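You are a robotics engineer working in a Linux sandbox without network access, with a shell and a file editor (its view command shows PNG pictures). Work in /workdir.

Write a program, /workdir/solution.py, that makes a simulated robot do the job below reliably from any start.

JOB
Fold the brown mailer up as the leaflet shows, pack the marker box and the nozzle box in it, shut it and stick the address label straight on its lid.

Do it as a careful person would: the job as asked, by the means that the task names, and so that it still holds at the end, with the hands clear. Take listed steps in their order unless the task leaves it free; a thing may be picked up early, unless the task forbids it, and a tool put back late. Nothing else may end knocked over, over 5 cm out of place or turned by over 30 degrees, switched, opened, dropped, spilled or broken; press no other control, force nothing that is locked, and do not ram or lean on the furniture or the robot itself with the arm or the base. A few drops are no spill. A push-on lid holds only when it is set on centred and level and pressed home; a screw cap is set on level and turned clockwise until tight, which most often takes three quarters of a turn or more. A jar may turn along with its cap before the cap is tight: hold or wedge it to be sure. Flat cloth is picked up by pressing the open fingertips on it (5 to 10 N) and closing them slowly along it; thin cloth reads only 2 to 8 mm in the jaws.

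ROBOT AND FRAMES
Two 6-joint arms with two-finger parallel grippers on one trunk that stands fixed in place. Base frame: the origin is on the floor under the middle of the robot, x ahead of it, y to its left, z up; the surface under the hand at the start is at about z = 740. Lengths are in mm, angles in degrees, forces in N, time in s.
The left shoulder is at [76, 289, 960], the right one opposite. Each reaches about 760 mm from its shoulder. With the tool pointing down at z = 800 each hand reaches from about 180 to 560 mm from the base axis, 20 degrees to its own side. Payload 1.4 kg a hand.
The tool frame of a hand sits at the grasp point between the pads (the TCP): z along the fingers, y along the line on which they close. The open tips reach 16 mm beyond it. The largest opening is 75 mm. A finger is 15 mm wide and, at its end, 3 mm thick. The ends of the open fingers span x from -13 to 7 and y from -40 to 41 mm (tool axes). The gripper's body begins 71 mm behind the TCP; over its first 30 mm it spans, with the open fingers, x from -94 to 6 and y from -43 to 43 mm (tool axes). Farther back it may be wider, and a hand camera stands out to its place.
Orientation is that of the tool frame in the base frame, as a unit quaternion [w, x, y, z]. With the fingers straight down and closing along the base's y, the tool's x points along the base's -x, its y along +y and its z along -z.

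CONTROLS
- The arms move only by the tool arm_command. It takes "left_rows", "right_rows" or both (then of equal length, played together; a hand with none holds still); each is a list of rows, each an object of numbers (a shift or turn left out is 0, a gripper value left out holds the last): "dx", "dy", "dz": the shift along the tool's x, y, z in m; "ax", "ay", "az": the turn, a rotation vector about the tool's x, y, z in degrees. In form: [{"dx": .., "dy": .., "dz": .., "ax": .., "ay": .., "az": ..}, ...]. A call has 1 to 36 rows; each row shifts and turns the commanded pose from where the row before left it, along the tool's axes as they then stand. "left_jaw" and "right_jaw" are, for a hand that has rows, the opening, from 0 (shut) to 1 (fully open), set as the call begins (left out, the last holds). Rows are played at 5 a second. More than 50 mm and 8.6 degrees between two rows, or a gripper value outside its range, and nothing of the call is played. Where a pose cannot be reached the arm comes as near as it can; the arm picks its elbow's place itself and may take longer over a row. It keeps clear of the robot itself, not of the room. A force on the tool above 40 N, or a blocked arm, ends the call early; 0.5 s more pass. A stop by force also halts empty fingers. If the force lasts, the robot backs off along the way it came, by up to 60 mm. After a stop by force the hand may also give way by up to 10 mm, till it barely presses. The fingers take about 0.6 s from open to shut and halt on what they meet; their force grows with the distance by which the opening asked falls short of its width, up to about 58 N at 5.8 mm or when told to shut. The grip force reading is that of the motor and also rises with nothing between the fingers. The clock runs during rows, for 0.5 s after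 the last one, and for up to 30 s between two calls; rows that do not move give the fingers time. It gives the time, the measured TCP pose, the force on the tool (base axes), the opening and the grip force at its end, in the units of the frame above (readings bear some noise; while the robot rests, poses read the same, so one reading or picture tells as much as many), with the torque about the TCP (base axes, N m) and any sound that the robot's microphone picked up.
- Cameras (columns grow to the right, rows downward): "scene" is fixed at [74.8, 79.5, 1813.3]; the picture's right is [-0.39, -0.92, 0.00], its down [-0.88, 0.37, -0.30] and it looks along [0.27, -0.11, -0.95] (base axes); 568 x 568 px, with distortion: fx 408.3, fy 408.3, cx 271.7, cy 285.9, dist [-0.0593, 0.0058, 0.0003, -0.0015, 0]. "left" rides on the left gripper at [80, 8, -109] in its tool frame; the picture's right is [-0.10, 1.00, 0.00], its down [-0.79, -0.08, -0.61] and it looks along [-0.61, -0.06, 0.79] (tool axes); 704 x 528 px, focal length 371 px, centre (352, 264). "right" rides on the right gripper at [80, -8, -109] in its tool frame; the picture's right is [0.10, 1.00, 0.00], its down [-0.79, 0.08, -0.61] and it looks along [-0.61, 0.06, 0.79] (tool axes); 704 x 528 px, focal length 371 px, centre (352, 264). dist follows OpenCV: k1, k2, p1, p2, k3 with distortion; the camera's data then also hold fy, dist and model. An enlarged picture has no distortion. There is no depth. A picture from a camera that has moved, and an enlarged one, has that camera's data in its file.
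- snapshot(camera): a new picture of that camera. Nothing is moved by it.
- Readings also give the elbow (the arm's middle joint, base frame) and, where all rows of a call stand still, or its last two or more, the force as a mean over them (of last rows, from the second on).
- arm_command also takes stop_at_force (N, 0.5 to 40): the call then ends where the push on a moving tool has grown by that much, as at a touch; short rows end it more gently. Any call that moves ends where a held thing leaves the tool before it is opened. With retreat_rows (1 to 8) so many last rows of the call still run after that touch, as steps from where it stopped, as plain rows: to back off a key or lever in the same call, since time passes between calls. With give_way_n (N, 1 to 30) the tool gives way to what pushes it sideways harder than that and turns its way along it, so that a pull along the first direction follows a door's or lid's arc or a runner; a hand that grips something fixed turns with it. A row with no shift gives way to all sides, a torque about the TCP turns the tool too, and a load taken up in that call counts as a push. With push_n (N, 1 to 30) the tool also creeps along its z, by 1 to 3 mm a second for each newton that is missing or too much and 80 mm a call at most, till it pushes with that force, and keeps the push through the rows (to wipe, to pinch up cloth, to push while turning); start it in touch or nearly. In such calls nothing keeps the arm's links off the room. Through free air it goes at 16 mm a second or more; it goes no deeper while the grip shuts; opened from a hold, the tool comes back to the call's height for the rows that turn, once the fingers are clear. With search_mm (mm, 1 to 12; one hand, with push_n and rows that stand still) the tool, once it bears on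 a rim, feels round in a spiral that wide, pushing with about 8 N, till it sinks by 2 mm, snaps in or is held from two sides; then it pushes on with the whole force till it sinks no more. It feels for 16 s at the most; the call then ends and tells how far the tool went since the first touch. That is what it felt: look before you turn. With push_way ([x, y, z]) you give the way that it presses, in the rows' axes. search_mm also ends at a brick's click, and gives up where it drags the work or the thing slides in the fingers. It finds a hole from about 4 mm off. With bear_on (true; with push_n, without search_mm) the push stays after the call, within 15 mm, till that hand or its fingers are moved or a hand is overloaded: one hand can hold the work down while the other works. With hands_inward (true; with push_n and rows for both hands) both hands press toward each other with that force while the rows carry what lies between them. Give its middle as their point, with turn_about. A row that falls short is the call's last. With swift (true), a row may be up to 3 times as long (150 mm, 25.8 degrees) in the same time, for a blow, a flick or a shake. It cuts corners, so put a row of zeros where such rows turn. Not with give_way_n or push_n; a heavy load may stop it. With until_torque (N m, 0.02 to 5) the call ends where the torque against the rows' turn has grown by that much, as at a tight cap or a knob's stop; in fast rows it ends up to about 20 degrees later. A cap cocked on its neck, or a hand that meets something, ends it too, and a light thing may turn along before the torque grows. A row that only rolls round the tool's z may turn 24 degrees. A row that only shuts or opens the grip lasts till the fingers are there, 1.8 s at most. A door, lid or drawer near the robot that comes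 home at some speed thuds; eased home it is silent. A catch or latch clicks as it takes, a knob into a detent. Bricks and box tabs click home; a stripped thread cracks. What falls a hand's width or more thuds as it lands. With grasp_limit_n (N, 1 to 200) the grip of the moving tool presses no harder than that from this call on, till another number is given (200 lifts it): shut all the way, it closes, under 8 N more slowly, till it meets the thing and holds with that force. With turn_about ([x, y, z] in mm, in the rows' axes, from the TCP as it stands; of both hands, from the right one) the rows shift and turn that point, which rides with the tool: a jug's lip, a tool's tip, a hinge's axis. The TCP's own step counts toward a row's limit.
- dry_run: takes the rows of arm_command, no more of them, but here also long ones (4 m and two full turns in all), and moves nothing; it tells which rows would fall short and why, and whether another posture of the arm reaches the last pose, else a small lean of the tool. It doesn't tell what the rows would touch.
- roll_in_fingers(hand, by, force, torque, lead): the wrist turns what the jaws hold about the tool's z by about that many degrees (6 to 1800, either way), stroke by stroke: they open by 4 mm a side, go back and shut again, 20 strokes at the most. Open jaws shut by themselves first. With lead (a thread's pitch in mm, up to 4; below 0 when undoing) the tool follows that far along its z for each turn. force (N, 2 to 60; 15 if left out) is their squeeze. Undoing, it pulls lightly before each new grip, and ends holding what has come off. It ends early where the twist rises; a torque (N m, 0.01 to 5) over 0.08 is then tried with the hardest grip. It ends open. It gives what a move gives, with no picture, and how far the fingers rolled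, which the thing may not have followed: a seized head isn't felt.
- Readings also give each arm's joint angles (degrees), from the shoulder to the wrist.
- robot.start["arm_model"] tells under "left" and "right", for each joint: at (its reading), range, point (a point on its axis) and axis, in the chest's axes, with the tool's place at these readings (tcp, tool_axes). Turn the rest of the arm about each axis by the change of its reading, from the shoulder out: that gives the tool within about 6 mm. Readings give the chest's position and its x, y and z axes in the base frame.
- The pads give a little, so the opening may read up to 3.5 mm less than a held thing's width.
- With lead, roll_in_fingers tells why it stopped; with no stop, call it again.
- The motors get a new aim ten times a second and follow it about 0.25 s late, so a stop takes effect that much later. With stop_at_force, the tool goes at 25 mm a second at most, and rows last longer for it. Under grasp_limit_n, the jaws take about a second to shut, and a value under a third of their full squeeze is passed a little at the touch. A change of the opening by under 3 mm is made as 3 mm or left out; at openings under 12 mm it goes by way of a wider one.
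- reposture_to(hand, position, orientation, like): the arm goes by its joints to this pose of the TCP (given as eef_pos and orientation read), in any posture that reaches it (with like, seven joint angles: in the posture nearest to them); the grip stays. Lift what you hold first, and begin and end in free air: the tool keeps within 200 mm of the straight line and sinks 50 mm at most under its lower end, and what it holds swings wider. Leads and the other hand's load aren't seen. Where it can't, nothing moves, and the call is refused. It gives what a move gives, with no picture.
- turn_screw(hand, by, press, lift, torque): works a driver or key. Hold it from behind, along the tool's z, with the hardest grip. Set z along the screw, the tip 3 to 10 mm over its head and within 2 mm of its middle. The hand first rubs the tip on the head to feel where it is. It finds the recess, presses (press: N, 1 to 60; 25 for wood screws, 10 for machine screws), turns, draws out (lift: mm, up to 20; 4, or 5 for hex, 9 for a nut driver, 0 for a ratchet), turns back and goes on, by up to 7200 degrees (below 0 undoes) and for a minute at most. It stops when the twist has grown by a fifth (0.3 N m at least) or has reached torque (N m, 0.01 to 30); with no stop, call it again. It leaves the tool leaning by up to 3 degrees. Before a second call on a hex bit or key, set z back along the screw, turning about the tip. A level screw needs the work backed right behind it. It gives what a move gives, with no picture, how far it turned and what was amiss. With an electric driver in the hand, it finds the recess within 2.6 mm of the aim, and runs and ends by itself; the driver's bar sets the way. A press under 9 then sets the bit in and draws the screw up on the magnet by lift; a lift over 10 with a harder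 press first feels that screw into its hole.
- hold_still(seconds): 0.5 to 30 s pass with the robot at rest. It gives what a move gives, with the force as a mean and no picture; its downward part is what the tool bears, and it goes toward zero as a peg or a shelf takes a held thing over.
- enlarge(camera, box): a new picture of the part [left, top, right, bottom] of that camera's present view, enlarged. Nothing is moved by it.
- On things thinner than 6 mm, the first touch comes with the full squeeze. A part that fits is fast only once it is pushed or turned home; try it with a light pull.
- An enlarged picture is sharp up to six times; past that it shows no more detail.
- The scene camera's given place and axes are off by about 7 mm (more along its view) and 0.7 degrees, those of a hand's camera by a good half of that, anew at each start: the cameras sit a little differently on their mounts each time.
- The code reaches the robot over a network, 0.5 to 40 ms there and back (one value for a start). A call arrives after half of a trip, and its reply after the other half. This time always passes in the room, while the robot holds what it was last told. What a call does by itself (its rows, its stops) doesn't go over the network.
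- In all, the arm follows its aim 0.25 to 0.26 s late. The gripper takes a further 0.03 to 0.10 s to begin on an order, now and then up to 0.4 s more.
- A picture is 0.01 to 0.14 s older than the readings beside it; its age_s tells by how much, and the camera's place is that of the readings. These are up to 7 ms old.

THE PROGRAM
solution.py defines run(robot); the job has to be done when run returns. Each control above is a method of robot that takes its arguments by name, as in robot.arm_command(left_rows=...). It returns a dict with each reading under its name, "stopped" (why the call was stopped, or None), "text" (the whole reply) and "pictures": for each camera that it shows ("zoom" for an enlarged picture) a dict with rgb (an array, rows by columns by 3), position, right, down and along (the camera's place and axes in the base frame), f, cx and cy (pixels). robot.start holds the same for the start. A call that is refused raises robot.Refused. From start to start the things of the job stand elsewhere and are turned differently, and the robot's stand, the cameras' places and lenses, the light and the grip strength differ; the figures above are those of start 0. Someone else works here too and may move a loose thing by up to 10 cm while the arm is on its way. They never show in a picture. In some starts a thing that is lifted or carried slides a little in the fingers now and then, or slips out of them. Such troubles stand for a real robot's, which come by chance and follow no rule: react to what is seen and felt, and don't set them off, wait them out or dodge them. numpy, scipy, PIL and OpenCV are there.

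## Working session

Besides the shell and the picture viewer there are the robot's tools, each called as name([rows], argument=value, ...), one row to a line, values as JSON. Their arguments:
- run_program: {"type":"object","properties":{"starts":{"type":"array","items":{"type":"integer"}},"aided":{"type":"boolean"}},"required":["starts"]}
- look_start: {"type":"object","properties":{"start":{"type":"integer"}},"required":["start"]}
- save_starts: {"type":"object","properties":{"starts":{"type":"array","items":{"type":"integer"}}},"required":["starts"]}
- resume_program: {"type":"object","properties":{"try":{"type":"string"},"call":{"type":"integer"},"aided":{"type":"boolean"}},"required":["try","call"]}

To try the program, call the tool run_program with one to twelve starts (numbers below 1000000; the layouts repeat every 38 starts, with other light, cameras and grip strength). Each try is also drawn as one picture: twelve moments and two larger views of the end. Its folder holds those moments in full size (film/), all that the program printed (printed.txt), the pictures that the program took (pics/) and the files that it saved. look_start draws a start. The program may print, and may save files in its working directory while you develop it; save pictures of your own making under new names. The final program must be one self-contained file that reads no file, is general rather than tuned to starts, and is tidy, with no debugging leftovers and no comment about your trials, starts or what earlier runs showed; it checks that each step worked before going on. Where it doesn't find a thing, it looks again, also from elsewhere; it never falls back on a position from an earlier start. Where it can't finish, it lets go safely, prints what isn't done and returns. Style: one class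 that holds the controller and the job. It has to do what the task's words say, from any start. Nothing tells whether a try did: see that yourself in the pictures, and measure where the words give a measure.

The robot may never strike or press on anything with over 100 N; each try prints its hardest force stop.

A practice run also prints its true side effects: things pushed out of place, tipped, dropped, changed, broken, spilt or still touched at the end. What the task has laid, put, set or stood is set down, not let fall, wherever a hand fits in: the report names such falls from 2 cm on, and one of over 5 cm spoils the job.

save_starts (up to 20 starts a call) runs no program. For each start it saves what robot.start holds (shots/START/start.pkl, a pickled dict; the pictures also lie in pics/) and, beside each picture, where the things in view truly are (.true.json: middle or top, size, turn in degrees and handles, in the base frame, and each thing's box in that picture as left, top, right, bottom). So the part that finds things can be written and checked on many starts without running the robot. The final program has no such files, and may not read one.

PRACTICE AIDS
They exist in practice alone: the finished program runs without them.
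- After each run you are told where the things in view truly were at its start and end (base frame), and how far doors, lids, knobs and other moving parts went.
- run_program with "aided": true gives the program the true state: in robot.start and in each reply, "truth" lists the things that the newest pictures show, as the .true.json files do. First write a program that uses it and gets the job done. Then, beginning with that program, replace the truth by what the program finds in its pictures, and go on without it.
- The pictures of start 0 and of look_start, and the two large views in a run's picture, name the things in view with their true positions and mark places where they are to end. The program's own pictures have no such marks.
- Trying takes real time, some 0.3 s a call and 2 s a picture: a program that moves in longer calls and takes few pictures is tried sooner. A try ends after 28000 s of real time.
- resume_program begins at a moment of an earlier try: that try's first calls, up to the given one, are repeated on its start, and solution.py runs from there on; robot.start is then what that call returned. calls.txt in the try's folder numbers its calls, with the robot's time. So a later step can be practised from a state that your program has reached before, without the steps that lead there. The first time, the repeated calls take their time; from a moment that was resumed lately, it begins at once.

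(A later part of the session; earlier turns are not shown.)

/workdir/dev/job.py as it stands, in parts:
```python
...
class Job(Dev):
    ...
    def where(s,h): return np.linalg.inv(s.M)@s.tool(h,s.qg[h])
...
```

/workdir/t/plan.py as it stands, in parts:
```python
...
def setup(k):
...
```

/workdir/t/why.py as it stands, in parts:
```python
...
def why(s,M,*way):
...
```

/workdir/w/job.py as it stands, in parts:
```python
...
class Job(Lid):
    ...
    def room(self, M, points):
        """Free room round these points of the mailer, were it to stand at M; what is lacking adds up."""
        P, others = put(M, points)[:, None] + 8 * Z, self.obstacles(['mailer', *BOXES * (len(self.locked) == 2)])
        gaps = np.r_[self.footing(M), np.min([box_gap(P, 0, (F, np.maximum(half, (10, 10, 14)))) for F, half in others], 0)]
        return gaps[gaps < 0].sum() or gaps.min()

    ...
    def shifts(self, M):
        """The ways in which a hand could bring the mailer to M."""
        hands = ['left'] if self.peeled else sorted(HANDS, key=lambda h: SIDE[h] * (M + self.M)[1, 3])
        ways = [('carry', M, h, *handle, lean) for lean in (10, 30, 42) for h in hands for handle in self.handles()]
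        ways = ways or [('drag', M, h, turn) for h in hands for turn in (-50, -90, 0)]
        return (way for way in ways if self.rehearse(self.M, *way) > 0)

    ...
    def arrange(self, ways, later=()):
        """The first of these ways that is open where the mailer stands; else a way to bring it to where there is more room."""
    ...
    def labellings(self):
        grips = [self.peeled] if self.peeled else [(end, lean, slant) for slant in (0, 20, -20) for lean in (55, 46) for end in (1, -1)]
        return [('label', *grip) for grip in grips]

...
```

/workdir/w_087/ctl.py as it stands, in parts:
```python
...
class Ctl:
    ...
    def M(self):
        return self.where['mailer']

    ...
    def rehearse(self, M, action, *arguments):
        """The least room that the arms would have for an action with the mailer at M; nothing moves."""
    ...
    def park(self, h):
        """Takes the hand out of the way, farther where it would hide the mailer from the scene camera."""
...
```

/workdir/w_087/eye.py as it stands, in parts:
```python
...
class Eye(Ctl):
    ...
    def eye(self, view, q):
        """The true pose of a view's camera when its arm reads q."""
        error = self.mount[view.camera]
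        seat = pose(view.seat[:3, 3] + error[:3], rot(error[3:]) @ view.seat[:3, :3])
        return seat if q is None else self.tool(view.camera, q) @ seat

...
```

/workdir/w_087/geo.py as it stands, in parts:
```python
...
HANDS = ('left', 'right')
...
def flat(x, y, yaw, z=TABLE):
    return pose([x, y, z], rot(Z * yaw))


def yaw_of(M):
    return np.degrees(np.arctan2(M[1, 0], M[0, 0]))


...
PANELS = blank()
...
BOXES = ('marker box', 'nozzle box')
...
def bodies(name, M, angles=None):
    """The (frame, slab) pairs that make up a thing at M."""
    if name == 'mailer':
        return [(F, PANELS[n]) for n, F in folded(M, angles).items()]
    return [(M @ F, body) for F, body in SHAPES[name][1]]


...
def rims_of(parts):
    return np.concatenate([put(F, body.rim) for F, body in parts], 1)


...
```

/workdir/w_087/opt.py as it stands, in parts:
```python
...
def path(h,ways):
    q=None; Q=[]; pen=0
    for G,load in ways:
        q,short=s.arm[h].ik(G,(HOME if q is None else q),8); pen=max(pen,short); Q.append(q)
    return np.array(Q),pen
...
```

```bash
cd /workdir
cat > t/rep.py <<'E'
import sys; sys.path.insert(0,'/workdir/t')
from why import *
k=sys.argv[1]
if k=='232':
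    s=setup(4); print(s.table, s.where['label'][:3,3], yaw_of(s.where['label']), s.where['leaflet'][:3,3], s.where['board'][:3,3])
    s.locked=HANDS; s.angles={n:90. for n in PANELS}; s.angles['bottom']=0; s.packed=BOXES
    for n in BOXES: del s.where[n]
    s.where['mailer']=flat(372,-18,-87)
    for h in HANDS: s.park(h)
    for w in s.labellings(): print(w, why(s,s.M,*w),flush=True)
else:
    s=setup(8); print(s.table, s.M[:3,3], yaw_of(s.M), s.where['label'][:3,3], s.where['leaflet'][:3,3], s.where['board'][:3,3])
    s.where['mailer']=flat(418,-154,-105); s.angles['right back ear']=85.
    for h in HANDS: s.park(h)
    points = rims_of(bodies('mailer', np.eye(4), s.angles))[0, ::2]
    print('here',s.room(s.M,points), why(s,s.M,'back_ear','left'))
    for h in HANDS:
        for lean in (10,30,42): print(h,lean,why(s,s.M,'carry',flat(400,-80,-95),h,'right back ear',-Y,lean),flush=True)
E
export OPENBLAS_NUM_THREADS=1
timeout 60 python t/rep.py 232 > /tmp/r232.txt 2>&1 & timeout 60 python t/rep.py 236 > /tmp/r236.txt 2>&1; wait; cat /tmp/r232.txt /tmp/r236.txt; tail -12 runs/087_start236/calls.txt | cut -c1-200; ls runs/087_start236/pics | tail -12; ls runs/087_start238/pics | tail -24; ls runs/087_start232/pics | tail
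```

```text
(np.float64(96.02671098134283), 1100) [ 358. -413.  815.] -59.00000000000001 [527.  318.9 740. ] [363. 385. 744.]
('label', 1, 55, 0) (-99, ['-99 the right hand cannot reach [ 316. -438.  871.] 187'])
('label', -1, 55, 0) (-99, ['-99 the right hand cannot reach [373. -40. 912.] 209', '4.0 cmd platform take_label:189 r', '5.0 goal platform take_label:189 r'])
('label', 1, 46, 0) (-99, ['-99 the right hand cannot reach [ 318. -437.  869.] 187'])
('label', -1, 46, 0) (-99, ['-99 the right hand cannot reach [373. -40. 912.] 209'])
('label', 1, 55, 20) (-99, ['-99 the right hand cannot reach [ 316. -438.  871.] 187'])
('label', -1, 55, 20) (-99, ['-99 the right hand cannot reach [308. -43. 821.] 221', '-5.0 cmd arm lay_label:220 r 21 19'])
('label', 1, 46, 20) (-99, ['-99 the right hand cannot reach [ 318. -437.  869.] 187'])
('label', -1, 46, 20) (-99, ['-99 the right hand cannot reach [359. -41. 825.] 214', '6.0 cmd arm lay_label:210 l 0 8', '10.0 goal arm lay_label:210 l 0 8'])
('label', 1, 55, -20) (-99, ['-99 the right hand cannot reach [ 316. -438.  871.] 187'])
('label', -1, 55, -20) (-99, ['-99 the right hand cannot reach [373. -40. 912.] 209', '4.0 cmd platform take_label:189 r', '4.0 goal platform take_label:189 r'])
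('label', 1, 46, -20) (-99, ['-99 the right hand cannot reach [ 318. -437.  869.] 187'])
('label', -1, 46, -20) (-99, ['-99 the right hand cannot reach [373. -40. 912.] 209'])
(np.float64(210.62374700946754), 1100) [ 418. -154.  740.] -105.00000000000001 [ 385. -485.  815.] [586.3 226.  740. ] [373.5 308.  744. ]
here 33.951051768733436 (-99, ['-99 the left hand cannot reach [532. -46. 773.] 91'])
left 10 (-99, ['-99 the left hand cannot reach [ 467. -267.  821.] 45'])
left 30 (-99, ['-99 the left hand cannot reach [ 450. -262.  815.] 45'])
left 42 (-99, ['-99 the left hand cannot reach [ 441. -259.  808.] 45'])
right 10 (71, [])
right 30 (81, [])
right 42 (82, [])
91 171.7 s arm_command
92 172.6 s arm_command
93 173.6 s arm_command
94 174.5 s arm_command
95 183.0 s hold_still
96 186.6 s arm_command
97 188.6 s arm_command
98 190.9 s arm_command
99 192.8 s arm_command
100 199.3 s arm_command
101 199.4 s enlarge
102 199.4 s snapshot
089_right.json
089_right.png
104_zoom.json
104_zoom.png
105_left.json
105_left.png
106_right.json
106_right.png
124_zoom.json
124_zoom.png
125_right.json
125_right.png
719_right.json
719_right.png
722_zoom.json
722_zoom.png
723_right.json
723_right.png
738_zoom.json
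738_zoom.png
739_left.json
739_left.png
740_right.json
740_right.png
742_zoom.json
742_zoom.png
743_left.json
743_left.png
744_right.json
744_right.png
746_left.json
746_left.png
749_right.json
749_right.png
752_left.json
752_left.png
775_zoom.json
775_zoom.png
776_right.json
776_right.png
801_zoom.json
801_zoom.png
802_left.json
802_left.png
803_right.json
803_right.png
```

```bash
cd /workdir; sed -n 1,309p w/geo.py
```

```text
import copy
import re
from collections import Counter
from itertools import islice, product
from types import SimpleNamespace

import cv2
import numpy as np
from scipy.ndimage import map_coordinates
from scipy.spatial.transform import Rotation

X, Y, Z = np.eye(3)
O = np.zeros(3)
FREE = np.zeros(6)                               # no force and no moment
HANDS = ('left', 'right')
SIDE = {'left': -1, 'right': 1}
OTHER = {'left': 'right', 'right': 'left'}
TABLE = 740.
MID = 1.4                                        # half the card's thickness
STIFF = np.array([80, 80, 80, 10, 10, 10.])      # joint stiffness, N m / rad
DEAD = np.array([.39, .75, .55, .38, .38, .36])  # how far the joints lag by friction and play, degrees
PLAY = np.array([.15, 0, 0, 0, 0, 0])            # the part of that lag which the readings do not show
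LEAD = 11.5, 115                                 # an arm counts as blocked if a joint, or its tool, is led by much more
HOME = np.array([0, 30, 90, 40, 90, 0.])


# ---- geometry (mm, degrees)

def unit(v):
    v = np.asarray(v, float)
    return v / np.linalg.norm(v, axis=-1, keepdims=True)


def rot(v):
    """Rotation matrix of a rotation vector."""
    return cv2.Rodrigues(np.radians(np.asarray(v, float)))[0]


def rotvec(R):
    return np.degrees(Rotation.from_matrix(R).as_rotvec())


def pose(p, R=np.eye(3)):
    M = np.eye(4)
    M[:3, :3], M[:3, 3] = R, p
    return M


def nudge(d):
    """The pose of a shift d[:3] and a turn d[3:6]."""
    return pose(d[:3], rot(d[3:6]))


def flat(x, y, yaw, z=TABLE):
    return pose([x, y, z], rot(Z * yaw))


def yaw_of(M):
    return np.degrees(np.arctan2(M[1, 0], M[0, 0]))


def inv(M):
    return pose(-M[:3, 3] @ M[:3, :3], M[:3, :3].T)


def put(M, P):
    """Points P of the frame M, in that frame's parent."""
    return np.asarray(P, float) @ M[:3, :3].T + M[:3, 3]


def between(A, B, t):
    return pose(A[:3, 3] + (B[:3, 3] - A[:3, 3]) * t, A[:3, :3] @ rot(t * rotvec(A[:3, :3].T @ B[:3, :3])))


def gap(A, B):
    return np.linalg.norm(A[:3, 3] - B[:3, 3]), np.linalg.norm(rotvec(A[:3, :3].T @ B[:3, :3]))


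def frame(z, x):
    z = unit(z)
    x = unit(x - z * (x @ z))
    return np.c_[x, np.cross(z, x), z]


def tilt(camera, *leans):
    """Fingers down with the camera toward `camera`, then swung (toward, degrees) by each lean in turn."""
    R = frame(-Z, camera)
    for toward, degrees in leans:
        R = rot(unit(np.cross(-Z, toward)) * degrees) @ R
    return R


def heading(degrees):
    return rot(Z * degrees) @ X


def swung(u, angle, along, inward=0.):
    """A vector in a flap that points along u when flat and is raised by `angle`."""
    c, s = np.cos(np.radians(angle)), np.sin(np.radians(angle))
    return along * (u * c + Z * s) + inward * (Z * c - u * s)


def box_gap(centres, radii, box):
    """Least distance from spheres (last axis) to a box given as (pose, half sizes)."""
    M, half = box
    d = np.abs((centres - M[:3, 3]) @ M[:3, :3]) - half
    return (np.linalg.norm(np.maximum(d, 0), axis=-1) + np.minimum(d.max(-1), 0) - radii).min(-1)


# ---- an arm; its tool frame is taken at the fingertips

TIP = pose([0, 0, 16.])
FINGER_ENDS = np.array([[5.7, -39.5, -1.3], [5.7, 39.5, -1.3]])
FINGERS = slice(13, 29)                          # among the spheres of bulk()
PLATFORM = pose([0, 0, 820]), np.array([163, 440, 75])


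def arm_of(model, chest):
    used = [0, 1, 3, 4, 5, 6]
    points = put(chest, np.array(model['point'])[used])
    axes = unit(model['axis'][:2] + model['axis'][3:]) @ chest[:3, :3].T
    U, _, V = np.linalg.svd(np.array(model['tool_axes']).T)
    twists = np.zeros((6, 4, 4))
    for W, p, a in zip(twists, points, axes):
        W[:3, :3], W[:3, 3] = np.cross(np.eye(3), a), np.cross(p, a)
    return SimpleNamespace(zero=np.array(model['at'])[used], range=np.array(model['range'])[used], points=points,
                           axes=axes, twists=twists, tool=chest @ pose(model['tcp'], U @ V) @ TIP)


def chain(arm, q):
    """Tool pose, and a point and the direction of each joint's axis; q may hold many postures."""
    a = np.radians(q - arm.zero)[..., None, None]
    M = np.eye(4) + np.sin(a) * arm.twists + (1 - np.cos(a)) * (arm.twists @ arm.twists)
    for i in range(1, 6):
        M[..., i, :, :] = M[..., i - 1, :, :] @ M[..., i, :, :]
    R = M[..., :3, :3]
    return M[..., 5, :, :] @ arm.tool, (R @ arm.points[..., None])[..., 0] + M[..., :3, 3], (R @ arm.axes[..., None])[..., 0]


def fk(arm, q):
    return chain(arm, q)[0]


def ik(arm, G, q, margin=4):
    """The posture nearest to q for the tool pose G, and how far it falls short."""
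    weight = np.array([1, 1, 1, 3, 3, 3.])
    for _ in range(50):
        M, P, A = chain(arm, q)
        e = np.r_[G[:3, 3] - M[:3, 3], rotvec(G[:3, :3] @ M[:3, :3].T)] * weight
        if np.abs(e).max() < .03:
            break
        J = np.r_[np.radians(np.cross(A, M[:3, 3] - P)).T, A.T] * weight[:, None]
        step = np.linalg.solve(J.T @ J + .1 * np.eye(6), J.T @ e)
        last, q = q, np.clip(q + step * min(1, 20 / np.abs(step).max()), arm.range[:, 0] + margin, arm.range[:, 1] - margin)
        if np.abs(q - last).max() < 1e-3:
            break
    return q, np.linalg.norm(e)


def yielding(arm, q, load):
    """How far the soft joints give way under a force and moment (N, N mm) at the fingertips, and that as a share of LEAD."""
    M, P, A = chain(arm, q)
    levers = np.cross(A, M[:3, 3] - P)
    give = (levers @ load[:3] + A @ load[3:]) / 1000 / STIFF
    return np.degrees(give), max(np.degrees(np.abs(give).max()) / LEAD[0], np.linalg.norm(give @ levers) / LEAD[1])


def bulk(arm, q, jaw):
    """Centres and radii of spheres that fill the hand, the wrist, the forearm and the upper arm."""
    M, P, A = chain(arm, q)
    wide = max(33, jaw / 2 + 17)
    hand = [(x, y, -92, 16) for x in (-78, -44, -10) for y in (-wide, 0, wide)]
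    hand += [(-44, 0, -130, 33), (-44, 0, -170, 35), (85, 0, -133, 22), (45, 0, -115, 12)]
    finger = ((0, 1, -6, 6), (-6, 2, -20, 9), (-2, 4, -38, 8), (-23, 4, -38, 8),
              (-5, 9, -58, 11), (-26, 9, -58, 11), (-45, 9, -58, 11), (-70, 12, -70, 13))
    hand = np.array(hand + [(x, g * (jaw / 2 + y), z, r) for g in (-1, 1) for x, y, z, r in finger], float)
    shoulder, elbow, wrist = P[..., 1:2, :], P[..., 2:3, :], P[..., 3:4, :]
    motor = A[..., 4:5, :] * np.sign(arm.axes[4] @ (arm.points[4] - arm.points[5]))
    steps = np.linspace(0, 1, 5)[:, None]
    centres = [hand[:, :3] @ np.swapaxes(M[..., :3, :3], -1, -2) + M[..., None, :3, 3], P[..., 4:5, :] + motor * np.array([[12], [40]]),
               wrist + (elbow - wrist) * steps, elbow + (shoulder - elbow) * steps[1:4]]
    return np.concatenate(centres, -2), np.r_[hand[:, 3], 36, 36, 45, 40, 40, 45, 50, 45, 40, 40]


# ---- the things

def slab(outline, low, high, step=5):
    """A flat body: its corners, its bounding box, and points along its lower and upper rim with their directions."""
    corners = np.array([[(x, y, z) for x, y in outline] for z in (low, high)], float)
    sides = np.roll(corners[0], -1, 0) - corners[0]
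    counts = (np.linalg.norm(sides, axis=1) / step).astype(int)
    rim = np.array([a + side * (i + .5) / n for a, side, n in zip(corners[0], sides, counts) for i in range(n)])
    least, most = corners.min((0, 1)), corners.max((0, 1))
    return SimpleNamespace(corners=corners.reshape(-1, 3), centre=pose((least + most) / 2), half=(most - least) / 2,
                           rim=np.array([rim, rim + (high - low) * Z]), along=np.repeat(unit(sides), counts, 0))


def block(x, y, z, step=4):
    return slab([(x / 2, -y / 2), (x / 2, y / 2), (-x / 2, y / 2), (-x / 2, -y / 2)], -z / 2, z / 2, step)


def blank():
    """The mailer's panels. X runs to the right and Y toward the lid, from the middle of the bottom's underside."""
    def panel(parent, hinge, out, outline):
        return SimpleNamespace(parent=parent, out=out, hinge=out * hinge + MID * Z, **vars(slab(outline, 0, 2 * MID)))

    def whole(half):
        return half + [(-x, y) for x, y in half[::-1]]

    panels = {'bottom': panel(None, 0, X, whole([(93.2, -56.4), (93.2, 56.4)])),
              'front wall': panel('bottom', 56.4, -Y, whole([(3, -111), (9, -115), (12, -121.2), (89.9, -121.2), (89.9, -56.4)])),
              'back wall': panel('bottom', 56.4, Y, whole([(89.9, 56.4), (89.9, 121.5)])),
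              'lid': panel('back wall', 121.5, Y, whole([(82.3, 121.5), (82.3, 231)])),
              'tuck flap': panel('lid', 231, Y, whole([(77.5, 231), (77.5, 272), (75.5, 280), (72, 285), (65, 290), (57, 291)]))}
    ear = [(89.9, 59.5), (138, 59.5), (142, 64), (142, 103), (117, 117.5), (89.9, 119)]
    inner = [(228, 17), (230.7, 21), (230.7, 38), (228, 42), (228, 51), (165.1, 53.7)]
    sides = {'front ear': ('front wall', 89.9, [(x, -y) for x, y in ear]),
             'back ear': ('back wall', 89.9, ear),
             'outer wall': ('bottom', 93.2, [(93.2, -57.3), (158.3, -57.3), (158.3, 57.3), (93.2, 57.3)]),
             'wall top': ('outer wall', 158.3, [(158.3, -54), (165.1, -53.7), (165.1, 53.7), (158.3, 54)]),
             'inner wall': ('wall top', 165.1, inner + [(x, -y) for x, y in inner[::-1]]),
             'wing': ('lid', 82.3, [(82.3, 125), (96, 128), (108, 135), (120, 146), (129, 157), (138, 171), (138, 205), (82.3, 225.5)])}
    for side, g in SIDE.items():
        for name, (parent, hinge, outline) in sides.items():
            parent = f'{side} {parent}' if parent in sides else parent
            panels[f'{side} {name}'] = panel(parent, hinge, g * X, [(g * x, y) for x, y in outline])
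    return panels


PANELS = blank()
SPOT = np.array([22, 0, 66.5])                   # where the label goes, in the mailer's frame
BOXES = ('marker box', 'nozzle box')
# Each other thing: the height of its frame, and its bodies in that frame.
SHAPES = {'marker box': (TABLE + 18, [(np.eye(4), block(135, 48, 20))]),
          'nozzle box': (TABLE + 18, [(np.eye(4), block(75, 46, 20))]),
          'board': (TABLE + 4, [(np.eye(4), block(220, 170, 8))]),
          'label': (TABLE + 75, [(np.eye(4), block(50, 85, .2, 2))]),
          'feeder': (TABLE + 75, [(pose([0, 41, -38]), block(120, 118, 74))]),
          'leaflet': (TABLE, [(pose([0, 80, 133], rot(X * 59)), block(420, 310, 4, 12)), (pose([0, 95, 2]), block(420, 190, 4, 12))])}


def folded(M, angles):
    """The frame of each panel, for a mailer at M with these hinge angles."""
    frames = {None: M}
    for name, panel in PANELS.items():
        R = rot(np.array([panel.out[1], -panel.out[0], 0]) * angles.get(name, 0))
        frames[name] = frames[panel.parent] @ pose(panel.hinge - R @ panel.hinge, R)
    del frames[None]
    return frames


def bodies(name, M, angles=None):
    """The (frame, slab) pairs that make up a thing at M."""
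    if name == 'mailer':
        return [(F, PANELS[n]) for n, F in folded(M, angles).items()]
    return [(M @ F, body) for F, body in SHAPES[name][1]]


def corners_of(parts):
    return np.concatenate([put(F, body.corners) for F, body in parts])


def rims_of(parts):
    return np.concatenate([put(F, body.rim) for F, body in parts], 1)


# ---- pictures

def project(view, P):
    """Pixels of points, and pixels per mm at each."""
    Q = (P - view.C[:3, 3]) @ view.C[:3, :3]
    scale = view.f / np.maximum(Q[..., 2], 10)
    return Q[..., :2] * scale[..., None] + view.centre, scale


def sample(image, u, outside=0):
    return map_coordinates(image, [u[..., 1], u[..., 0]], order=1, cval=outside)


def silhouette(shape, parts, pixels):
    mask = np.zeros(shape, 'u1')
    for F, body in parts:
        hull = cv2.convexHull((np.clip(pixels(put(F, body.corners)), -2e4, 2e4) * 8).round().astype('i4'))
        cv2.fillConvexPoly(mask, hull, 1, shift=3)
    return mask


def likeness(rgb, name, scale=0):
    """How much each pixel looks like the thing: about 1 on it, 0 round it. A box's black end counts if the pixels per mm are given."""
    r, g, b = cv2.GaussianBlur(rgb.astype('f4'), (0, 0), .8).transpose(2, 0, 1)
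    light, pale = r + g + b + 40, np.minimum(np.minimum(r, g), b) - 90
    red, yellow = (r - g) / light, (g - b) / light
    if name in ('mailer', 'board'):
        return np.clip(np.minimum(red + yellow, 4 * yellow + .06) / .16, -.6, 1.25)
    if name == 'label':
        return np.clip(pale / 110, -.3, 1.3)
    if name == 'leaflet':
        red -= np.clip(np.percentile(np.r_[red[pale > 60], 0], 15), -.015, 0)
        return np.clip(pale / 50, 0, 1) * np.clip(np.minimum(2.2 - red / .022, 1.2 + red / .012), 0, 1)
    orange = np.min([(red + yellow - .21) / .07, (red - .07) / .04, (yellow - .06) / .06, (r - b - 70) / 30], 0)
    colour = orange if name == 'marker box' else (-red - .07) / .07
    if not scale:
        return np.clip(colour, 0, 1)

    def closed(image, size):
        return cv2.morphologyEx(image, cv2.MORPH_CLOSE, np.ones((int(size * min(scale, 4)) | 1,) * 2, 'u1'))

    black = np.minimum((.85 - light / closed(light, 32)) / .22, (.13 - red - yellow) / .05)
    return closed(np.clip(np.maximum(colour, black), 0, 1), 11)
```

```bash
cd /workdir; cat >> t/rep.py <<'E'
t=time.time()
try:
    ways=s.labellings() if k=='232' else [('back_ear','left')]
    w=s.arrange(ways); print(s.log, time.time()-t)
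except RuntimeError as e: print('FAIL',e,time.time()-t)
if k=='232':
    for sp in ((372,-18,-87),(400,-100,-87),(380,-150,-87),(420,-60,-87),(450,-120,-87),(350,-100,-87),(400,-200,-87)):
        print(sp,[ (w[1:],round(s.rehearse(flat(*sp),*w))) for w in s.labellings() if w[1]==-1], next(s.shifts(flat(*sp)),[0,0,0,0])[2:],flush=True)
E
export OPENBLAS_NUM_THREADS=1
timeout 100 python t/rep.py 232 > /tmp/r232.txt 2>&1 & timeout 100 python t/rep.py 236 > /tmp/r236.txt 2>&1; wait; tail -n +14 /tmp/r232.txt; tail -n 2 /tmp/r236.txt
python - <<'E'
import cv2,numpy as np,glob
def sheet(fs,out,w=420,c=4):
    ims=[]
    for f in fs:
        im=cv2.imread(f); im=cv2.resize(im,(w,int(w*.8))); cv2.putText(im,f.split('/')[-1],(4,18),0,.6,(0,255,255),2); ims.append(im)
    while len(ims)%c: ims.append(ims[0]*0)
    cv2.imwrite(out,np.vstack([np.hstack(ims[i:i+c]) for i in range(0,len(ims),c)]))
a=sorted(glob.glob('runs/087_start236/pics/*.png'))[-6:]
b=sorted(glob.glob('runs/087_start238/pics/*.png'))[-14:]
sheet(a+b,'/tmp/a.png')
c=[f for f in sorted(glob.glob('runs/087_start229/pics/*zoom.png'))][-24:]
sheet(c,'/tmp/b.png',300,6)
E
ls runs/087_start236/pics | wc -l; wc -l runs/087_start236/calls.txt
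```

```text
['[dr -50 410,-60,-87]'] 28.715301752090454
(372, -18, -87) [((-1, 55, 0), -99), ((-1, 46, 0), -99), ((-1, 55, 20), -99), ((-1, 46, 20), -99), ((-1, 55, -20), -99), ((-1, 46, -20), -99)] ('right', -50)
(400, -100, -87) [((-1, 55, 0), -99), ((-1, 46, 0), -99), ((-1, 55, 20), 4), ((-1, 46, 20), -5), ((-1, 55, -20), -99), ((-1, 46, -20), -99)] ('right', -50)
(380, -150, -87) [((-1, 55, 0), -99), ((-1, 46, 0), -7), ((-1, 55, 20), -99), ((-1, 46, 20), -3), ((-1, 55, -20), -99), ((-1, 46, -20), -99)] ('right', -50)
(420, -60, -87) [((-1, 55, 0), -99), ((-1, 46, 0), -99), ((-1, 55, 20), 3), ((-1, 46, 20), -10), ((-1, 55, -20), -99), ((-1, 46, -20), -99)] ('right', -50)
(450, -120, -87) [((-1, 55, 0), -99), ((-1, 46, 0), -99), ((-1, 55, 20), -99), ((-1, 46, 20), -99), ((-1, 55, -20), -99), ((-1, 46, -20), -99)] ('right', -50)
(350, -100, -87) [((-1, 55, 0), -99), ((-1, 46, 0), -99), ((-1, 55, 20), -99), ((-1, 46, 20), -99), ((-1, 55, -20), -99), ((-1, 46, -20), -99)] ('right', -50)
(400, -200, -87) [((-1, 55, 0), -99), ((-1, 46, 0), -99), ((-1, 55, 20), -99), ((-1, 46, 20), -99), ((-1, 55, -20), -99), ((-1, 46, -20), -99)] ('right', -50)
right 42 (82, [])
['[cr rbe10 380,-105,-100]'] 3.924654483795166
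86
102 runs/087_start236/calls.txt
```

View /tmp/a.png

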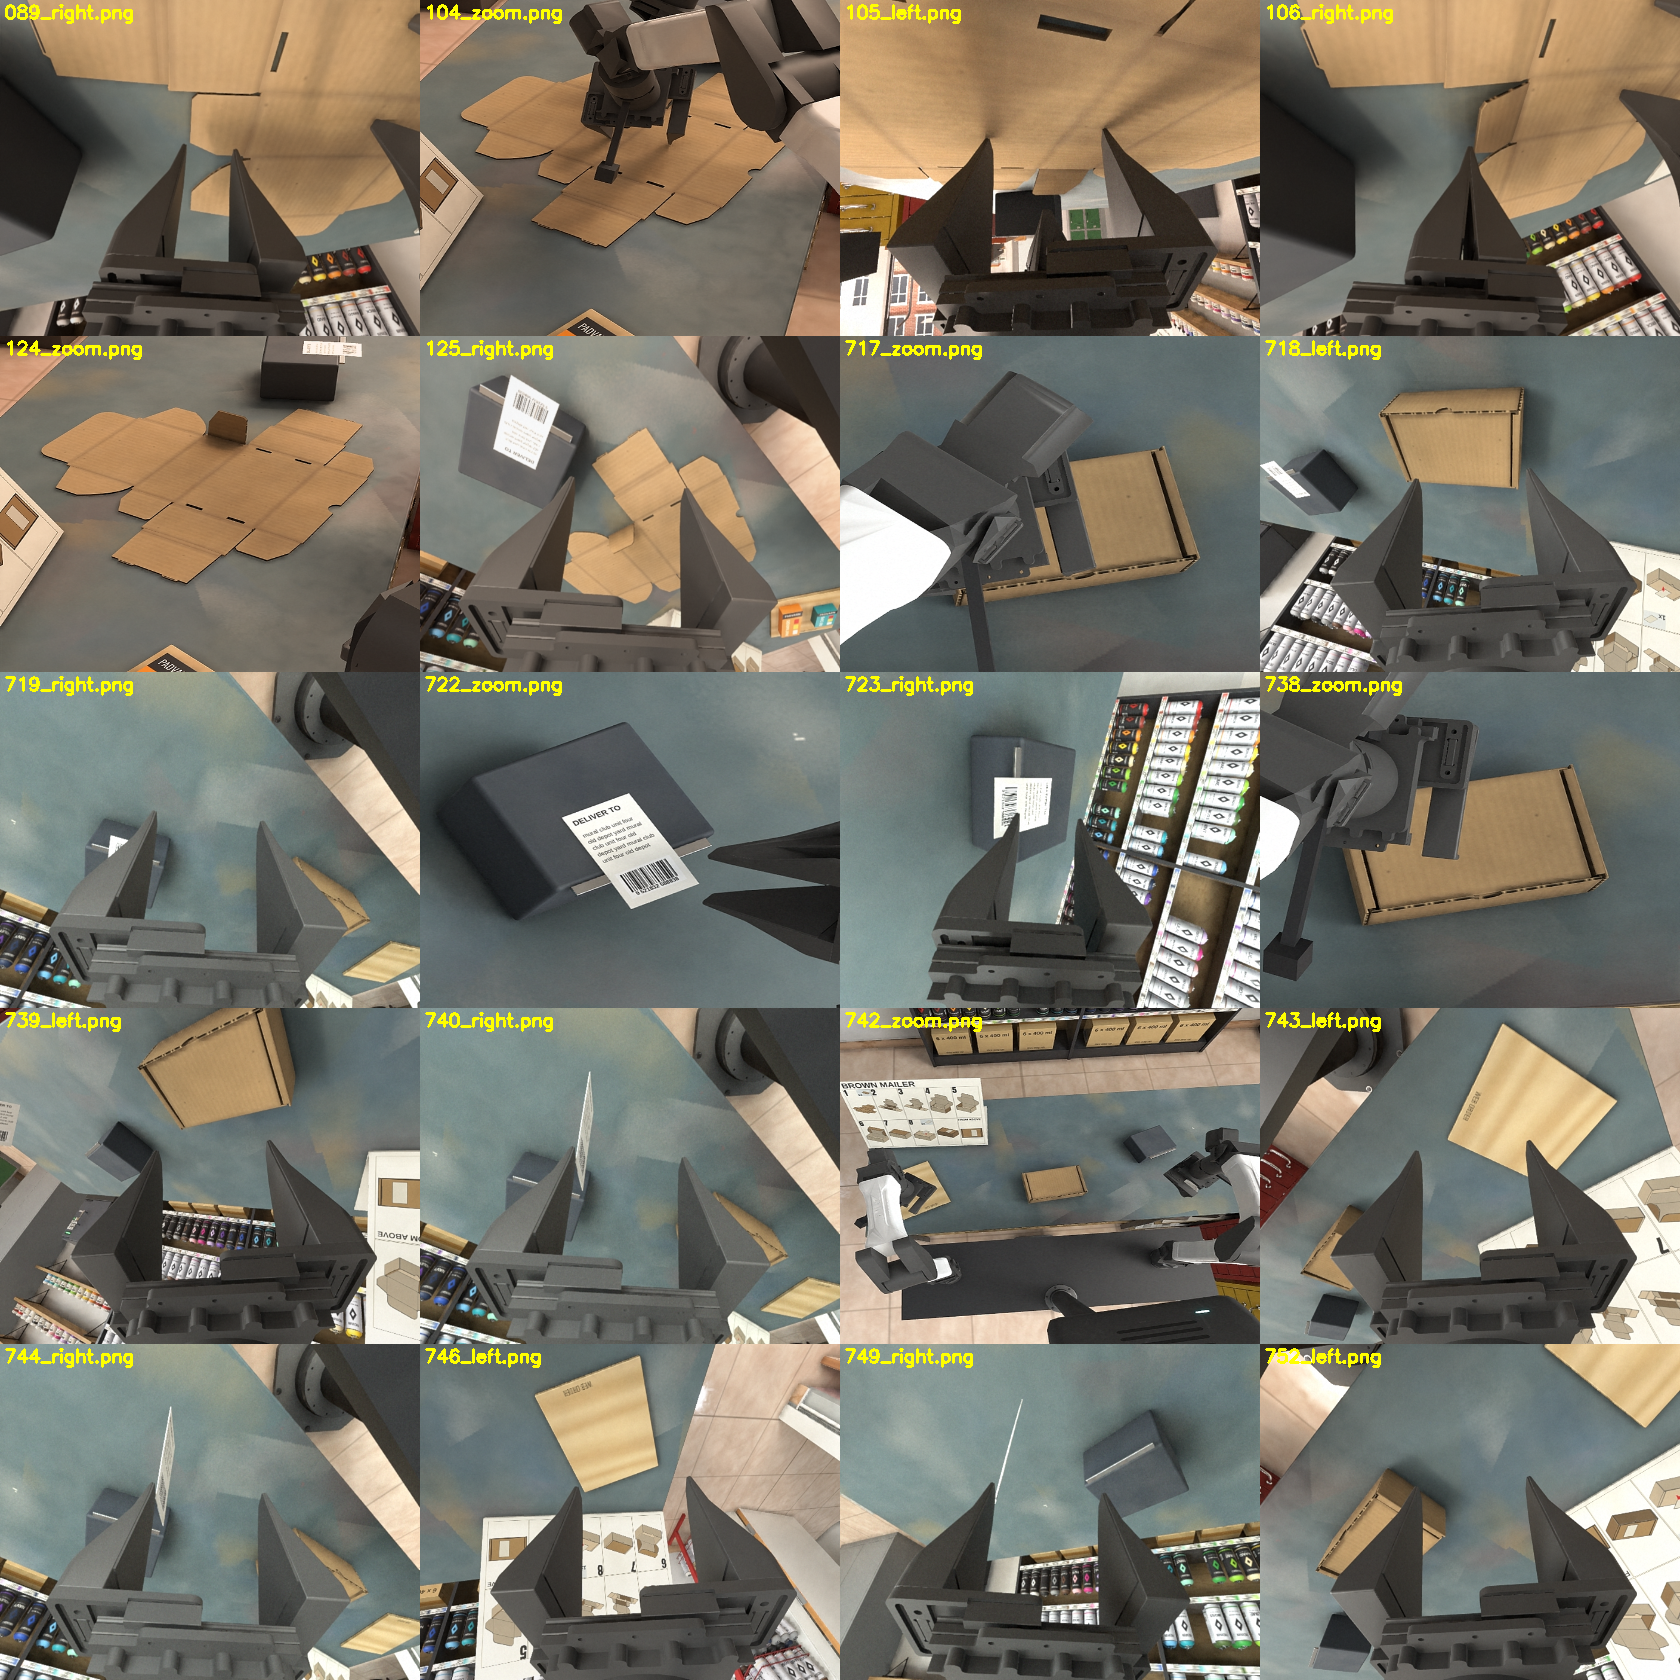

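View /tmp/b.png

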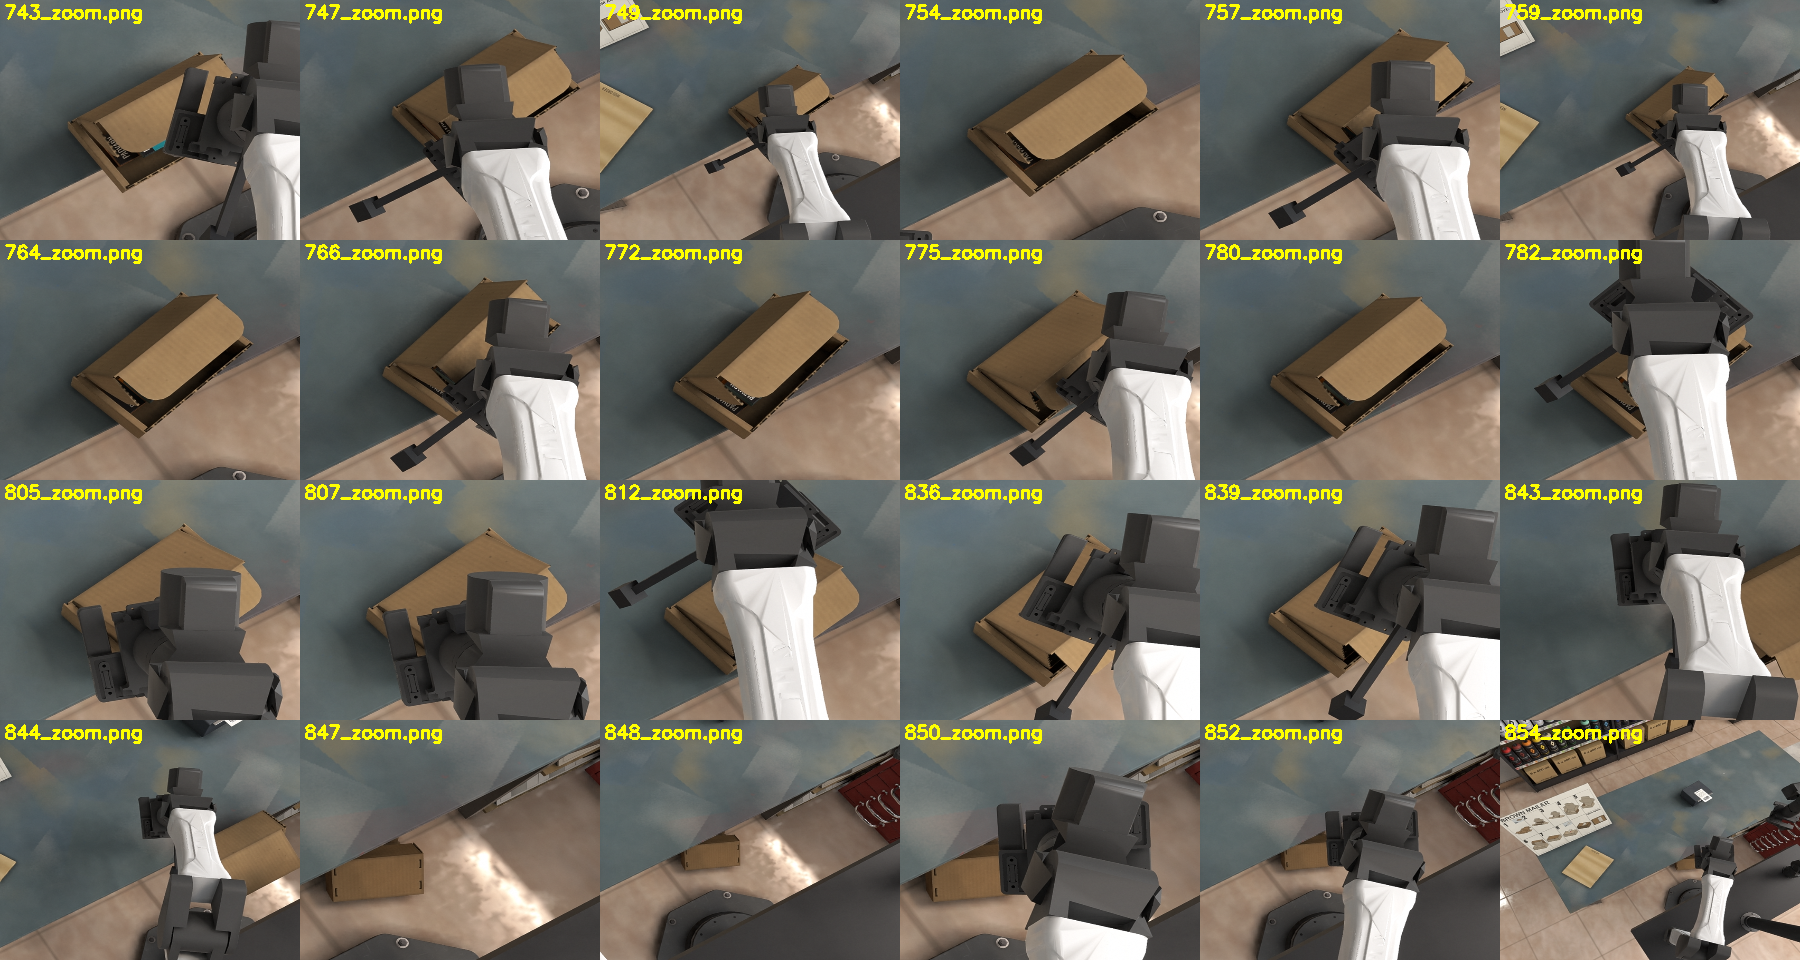

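```bash
cd /workdir; cat mkdev.py launcher.py w/opt.py; sed -n 1,137p w/dev.py; cat runs/087_start236/pics/124_zoom.json | head -c 900
```

```text
import subprocess,sys
subprocess.run([sys.executable,'/workdir/build.py','/tmp/built.py'])
s=open('/tmp/built.py').read(); s=s[:s.index('\n\n\ndef run(robot)')]
d=open('/workdir/w/dev.py').read().replace('from geo import *\n','')
open('/workdir/solution.py','w').write(s+'\n\n'+d+'''
cv2.setNumThreads(1)
class J(Dev,MailerJob): verbose=True; limit=3700; until=None; tries=3; spy=()
def run(robot):
    J.main(robot)
''')
import os; os.environ['OPENBLAS_NUM_THREADS']='1'
import sys; sys.path.insert(0,'/workdir/w')
from job import *
from dev import *
cv2.setNumThreads(1)
class J(Dev,Job): verbose=True; limit=4800; until=None; tries=3; spy=()
def run(robot):
    J.main(robot)
import sys; sys.path.insert(0,'/workdir/w')
from stub import *
from lid import *
r=Stub(35); s=Job.resume(r,'049_start35',395); s.things={}
def boxes(A): return {n:(F@PANELS[n].box[0],PANELS[n].box[1]) for n,F in folded(s.M,A).items()}
def path(h,ways):
    q=None; Q=[]; pen=0
    for G,load in ways:
        q,short=s.arm[h].ik(G,(HOME if q is None else q),8); pen=max(pen,short); Q.append(q)
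    return np.array(Q),pen
def room(h,Q,jaw,As,loads,other=None,tips=(),skip=()):
    C,R=s.arm[h].spheres(Q,jaw); d={'plat':box_gap(C,R,PLATFORM).min()-10}
    C2,_=s.arm[h].spheres(np.array([q+s.arm[h].yielding(q,l) for q,l in zip(Q,loads)]),jaw); d['cmdplat']=box_gap(C2,R,PLATFORM).min()
    body=np.ones(len(R),bool); body[[13,14,21,22]]=False
    d['table']=(C[...,2]-R-740)[:,body].min()
    if other is not None:
        D,S=s.arm[OTHER[h]].spheres(*other); d['arm']=(np.linalg.norm(C[...,None,:]-D,axis=-1)-S-R[:,None]).min()-10
    for i,A in enumerate(As):
        for n,b in boxes(A).items():
            if n in skip or 'ear' in n or n=='bottom': continue
            v=box_gap(C[i][body],R[body],b)+10 if n in tips else box_gap(C[i],R,b)
            d[n]=min(d.get(n,1e9),v)
    return d
def search(f,x0,sig,n=600,seed=0):
    rg=np.random.default_rng(seed); x=np.array(x0,float); sig=np.array(sig,float)
    def score(x):
        d=f(x); v=np.minimum(np.array(list(d.values())),25); return -4*np.log(np.exp(-v/4).sum())
    b=score(x)
    for i in range(n):
        y=x+sig*rg.normal(size=len(x))*(rg.random(len(x))<.5)*rg.choice([1,.4,.15]); v=score(y)
        if v>b: x,b=y,v
    d=f(x); return x,{k:round(v) for k,v in sorted(d.items(),key=lambda t:t[1])[:6]}
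import os, pickle, sys, time, traceback
from geo import *
np.set_printoptions(precision=1,suppress=True,linewidth=170)
def short(n): return ''.join(w[0] for w in n.split()) if 'wing' not in n and n!='lid' else n.replace('left ','l').replace('right ','r')
class Dev:
    share=1; peeled=None; dabbed=straight=shifted=pressed=False; n=0; truth={}; T0=None; tries=2; limit=1500; verbose=False; until=None
    def log(s,*a):
        if not s.dry:
            with open('log.txt','a') as f: print(*a,file=f)
    def call(s,name,**k):
        try: r=super().call(name,**k)
        except Exception as e: s.n+=1; s.log('  REFUSED',s.n,name,str(e)[:200]); raise
        s.n+=1
        extra=[l for l in r.get('text','').split('\n') if not l.startswith(('time','left_','right_','chest','left joints','right joints','stops so far'))]
        if extra and name in('arm_command','hold_still','reposture_to'): s.log('  >>',s.n,' | '.join(extra)[:200])
        if name in('snapshot','enlarge'): s.truth={**s.truth,**{t['name'].replace('brown mailer ','').replace('lid wing','wing'):t for t in r.get('truth',[])}}
        return r
    def true(s,name='brown mailer',dy=0):
        t=s.truth.get(name)
        if t is None or s.T0 is None: return None
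        return s.T0@flat(*t['centre'][:2],t['yaw']+dy,t['centre'][2])
    def err(s,M,name='brown mailer',dy=0):
        T=s.true(name,dy)
        if T is None: return '?'
        E=inv(T)@M; return '(%.0f,%.0f,%.1f)'%(*E[:2,3],(yaw_of(E)+90)%180-90)+(' tilt %d'%s.truth[name]['tilt'] if s.truth[name]['tilt'] else '')
    def views(s,name,*a,**k):
        s.V=super().views(name,*a,**k); return s.V
    def fit(s,*a,**k):
        f=super().fit(*a,**k); s.fits=getattr(s,'fits',[])[-3:]+['%.2f/%d'%(f.share,f.met)]; return f
    def keep(s,tag,name=None):
        os.makedirs('ov',exist_ok=True)
        if s.V: cv2.imwrite(f'ov/{s.n}.jpg',np.hstack([overlay(s,v,name,size=400,tag=f'{s.n} {tag} {v.camera}') for v in s.V])[...,::-1])
        V=[SimpleNamespace(**{**vars(v),'rgb':cv2.imencode('.jpg',v.rgb,[1,95])[1],'hidden':cv2.imencode('.png',v.hidden)[1]}) for v in s.V]
        pickle.dump(dict(V=V,truth=s.truth,T0=s.T0,before=s.before,where=s.where,angles=s.angles,tag=tag),open(f'ov/{s.n}.pkl','wb'))
    def look(s,*hinges):
        if s.dry: return 0
        s.truth={}; s.fits=[]; s.before=(dict(s.where),dict(s.angles),hinges); t=time.process_time(); d=super().look(*hinges); tag=sys._getframe(1).f_code.co_name
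        if tag=='verify': tag=sys._getframe(2).f_code.co_name
        if tag=='inspect': tag='step'
        A=' '.join('%s %d/%d'%(short(n),s.angles[n],t['now']) for n,t in s.truth.items() if n in s.angles and 'now' in t and (n in hinges or abs(t['now']-s.angles[n])>5))
        A+=''.join(' %s %d/?'%(short(n),s.angles[n]) for n in hinges if n not in s.truth)
        s.log('  look',s.n,tag,''.join(v.camera[0] for v in s.V),'moved %.0f'%d,'M(%d,%d,%d)'%(*s.M[:2,3],yaw_of(s.M)),'err',s.err(s.M),*s.fits,A,'%.1fs'%(time.process_time()-t)); s.keep(tag,'mailer'); return d
    def locate(s,name,cameras):
        if s.dry: return
        s.truth={}; s.fits=[]; s.before=(dict(s.where),dict(s.angles),())
        try: super().locate(name,cameras)
        finally:
            s.log('  locate',s.n,name,''.join(v.camera[0] for v in s.V),'moved %.0f %.0f'%gap(s.before[0][name],s.where[name]),'err',s.err(s.where[name],*(('address label',0) if name=='label' else (name,90))),*s.fits); s.keep('locate',name)
    def grip(s,h,*a,**k):
        w=super().grip(h,*a,**k)
        if a[0]==0 or s.spy: s.log('  grip',s.n,h[0],a[0],'->',w,s.peek(h) if sys._getframe(1).f_code.co_name in s.spy else '')
        return w
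    spy=()
    def peek(s,h):
        if s.dry: return ''
        s.truth={}; c=corners_of(s.parts('mailer')); v=s.shoot('scene',put(s.M,np.array([[x,y,z] for x in(-150,150) for y in(-80,120) for z in(0,100)])))
        os.makedirs('pk',exist_ok=True); cv2.imwrite(f'pk/{s.n}.jpg',v.rgb[...,::-1])
        A=' '.join('%s=%d'%(short(n),t['now']) for n,t in s.truth.items() if n in s.angles and 'now' in t and abs(t['now']-s.angles[n])>2.5)
        for d in HANDS:
            N=[f'{d} {n}' for n in('outer wall','wall top','inner wall')]
            if all(n in s.truth for n in N) and s.truth[N[2]]['now']>60:
                a={n:s.truth[n]['now'] for n in N}; P=put(folded(np.eye(4),a)[N[2]],[SIDE[d]*230.7,0,MID]); A+=' [%.1f %.1f %.1f tab x%.1f z%.1f]'%(*a.values(),abs(P[0]),P[2])
        T=s.true(); 
        if T is None: return A
        E=inv(s.M)@T; return 'z%.1f | %s M(%.0f,%.0f,%.0f;%.1f,%d)'%(s.at(h)[2,3],A,*E[:2,3],E[2,3]-(inv(s.M)@s.T0@flat(400,0,0,741))[2,3],yaw_of(E),s.truth['brown mailer']['tilt'])
    def move(s,h,*a,**k):
        super().move(h,*a,**k)
        if s.verbose and not s.dry:
            f=sys._getframe(1); s.log('    ',s.n,f.f_code.co_name,f.f_lineno,h[0],'at',s.at(h)[:3,3],'lag',(s.meant(h)-s.at(h))[:3,3],'w',s.reading[h+'_width'],'lead %.1f'%np.abs(s.sent[h]-s.joints(h)).max(),s.peek(h) if f.f_code.co_name in s.spy else '')
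    def travel(s,h,*a,**k):
        super().travel(h,*a,**k)
        if 'travel' in s.spy and not s.dry: s.log('    ',s.n,'travel',sys._getframe(1).f_code.co_name,h[0],s.peek(h))
    def calibrate(s):
        super().calibrate(); t=s.truth.get('brown mailer')
        if t: s.T0=s.M@inv(flat(*t['centre'][:2],t['yaw']))
        s.log('cal',s.n,'M',s.M[:2,3],round(yaw_of(s.M)),'table',np.array(s.table),'res',np.sort(np.linalg.norm(s.res[36:-8].reshape(-1,6),axis=1))[[-1,-2,-3,-10]],len(s.res[36:-8])//6,'tips',np.abs(s.res[-8:]).max().round(1))
    def adjust(s,*a):
        s.res=super().adjust(*a); return s.res
    def discover(s,*names,**k):
        s.V=[]; s.before=(dict(s.where),dict(s.angles),())
        try: super().discover(*names,**k)
        finally:
            s.log('discover',s.n,*[f"{short(n)} {s.where[n][:2,3].round()} {yaw_of(s.where[n]):.0f} "+(s.err(s.where[n],*(('address label',0) if n=='label' else (n,90))) if n in('label',*BOXES) else '') for n in names if n in s.where]); s.keep('discover')
    def find(s,views,*a,**k):
        s.V=views; return super().find(views,*a,**k)
    def arrange(s,*a):
        t0=time.process_time(); w=super().arrange(*a)
        s.log('  way',*[('(%d,%d,%d)'%(*x[:2,3],round(yaw_of(x))) if isinstance(x,np.ndarray) and x.ndim==2 else x) for x in w],'%.0fs'%(time.process_time()-t0)); return w
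    def withdraw(s):
        e=sys.exc_info()[1]; super().withdraw()
    def expect(s,fact,trouble):
        if not fact: s.log('  !!',s.n,trouble)
        super().expect(fact,trouble)
    def step(s,name,*a):
        s.mark(name)
        if time.time()-s.began>s.limit: raise RuntimeError('STOP: out of real time')
        return super().step(name,*a)
    def work(s):
        super().work()
        s.mark('DONE' if s.straight else 'DONE but crooked'); s.log('  label',s.true('address label') is not None and (inv(s.true())@s.true('address label'))[:3,3], s.true('address label') is not None and round(yaw_of(inv(s.true())@s.true('address label')),1))
    def save(s):
        os.makedirs('st',exist_ok=True); pickle.dump({k:v for k,v in s.__dict__.items() if k not in('robot','V','reading')},open(f'st/{s.n}.pkl','wb'))
    def mark(s,tag): s.wait(.5); s.save(); s.log('==',s.n,tag,'t=%d real=%d cpu=%d'%(s.reading['time'],time.time()-s.began,time.process_time()))
    @classmethod
    def resume(c,robot,run,n):
        s=c.__new__(c); s.__dict__=pickle.load(open(f'/workdir/runs/{run}/st/{n}.pkl','rb')); s.robot=robot; s.reading=robot.start; s.began=time.time()
        for k in('tries','limit','verbose','until','spy'): s.__dict__.pop(k,None)
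        return s
    @classmethod
    def main(c,robot,run=None,n=None):
        import contextlib
        if run: s=c.resume(robot,run,n)
        else: s=c(robot); s.began=time.time()
        class Out:
            def write(o,t):
                if t.strip(): s.log('  PRINT',t.strip())
            def flush(o): pass
        with contextlib.redirect_stdout(Out()):
            try:
                s.work() if run else s.run()
            except Exception: s.log(traceback.format_exc()[-900:])
def overlay(s,v,name=None,M=None,angles=None,size=None,tag=''):
    im=v.rgb.copy(); im[cv2.morphologyEx(v.hidden,cv2.MORPH_GRADIENT,np.ones((2,2),'u1'))>0]=(255,0,255)
    for nm in ([name] if name else s.where):
        if nm not in s.where: continue
        parts=bodies(nm,s.where[nm] if M is None else M,angles or s.angles); l,i,o=s.contour(v,parts)
        for u in project(v,rims_of(parts)[l,i])[0]: cv2.circle(im,(u*8).round().astype(int).tolist(),10,(0,255,0),-1,cv2.LINE_AA,3)
    if size: im=cv2.resize(im,(int(size*im.shape[1]/im.shape[0]),size),interpolation=cv2.INTER_AREA)
    cv2.putText(im,tag,(3,14),0,.5,(255,255,0),1); return im
def sheet(ims,cols,out='/tmp/m.png'):
    h=max(i.shape[0] for i in ims); w=max(i.shape[1] for i in ims); W=np.zeros((h*((len(ims)-1)//cols+1),w*cols,3),'u1')
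    for k,i in enumerate(ims): W[k//cols*h:k//cols*h+i.shape[0],k%cols*w:k%cols*w+i.shape[1]]=i
    cv2.imwrite(out,W[...,::-1])
def load(path):
    D=pickle.load(open(path,'rb'))
    for v in D['V']: v.rgb=cv2.imdecode(v.rgb,1); v.hidden=cv2.imdecode(v.hidden,0)
    return D
{"position": [195.2, 714.6, 1442.6], "right": [-0.9551, -0.2963, 0.0], "down": [-0.2053, 0.6617, -0.7211], "along": [0.2137, -0.6887, -0.6928], "f": 1194.5, "cx": 283.6, "cy": 381.6, "age_s": 0.046}
```

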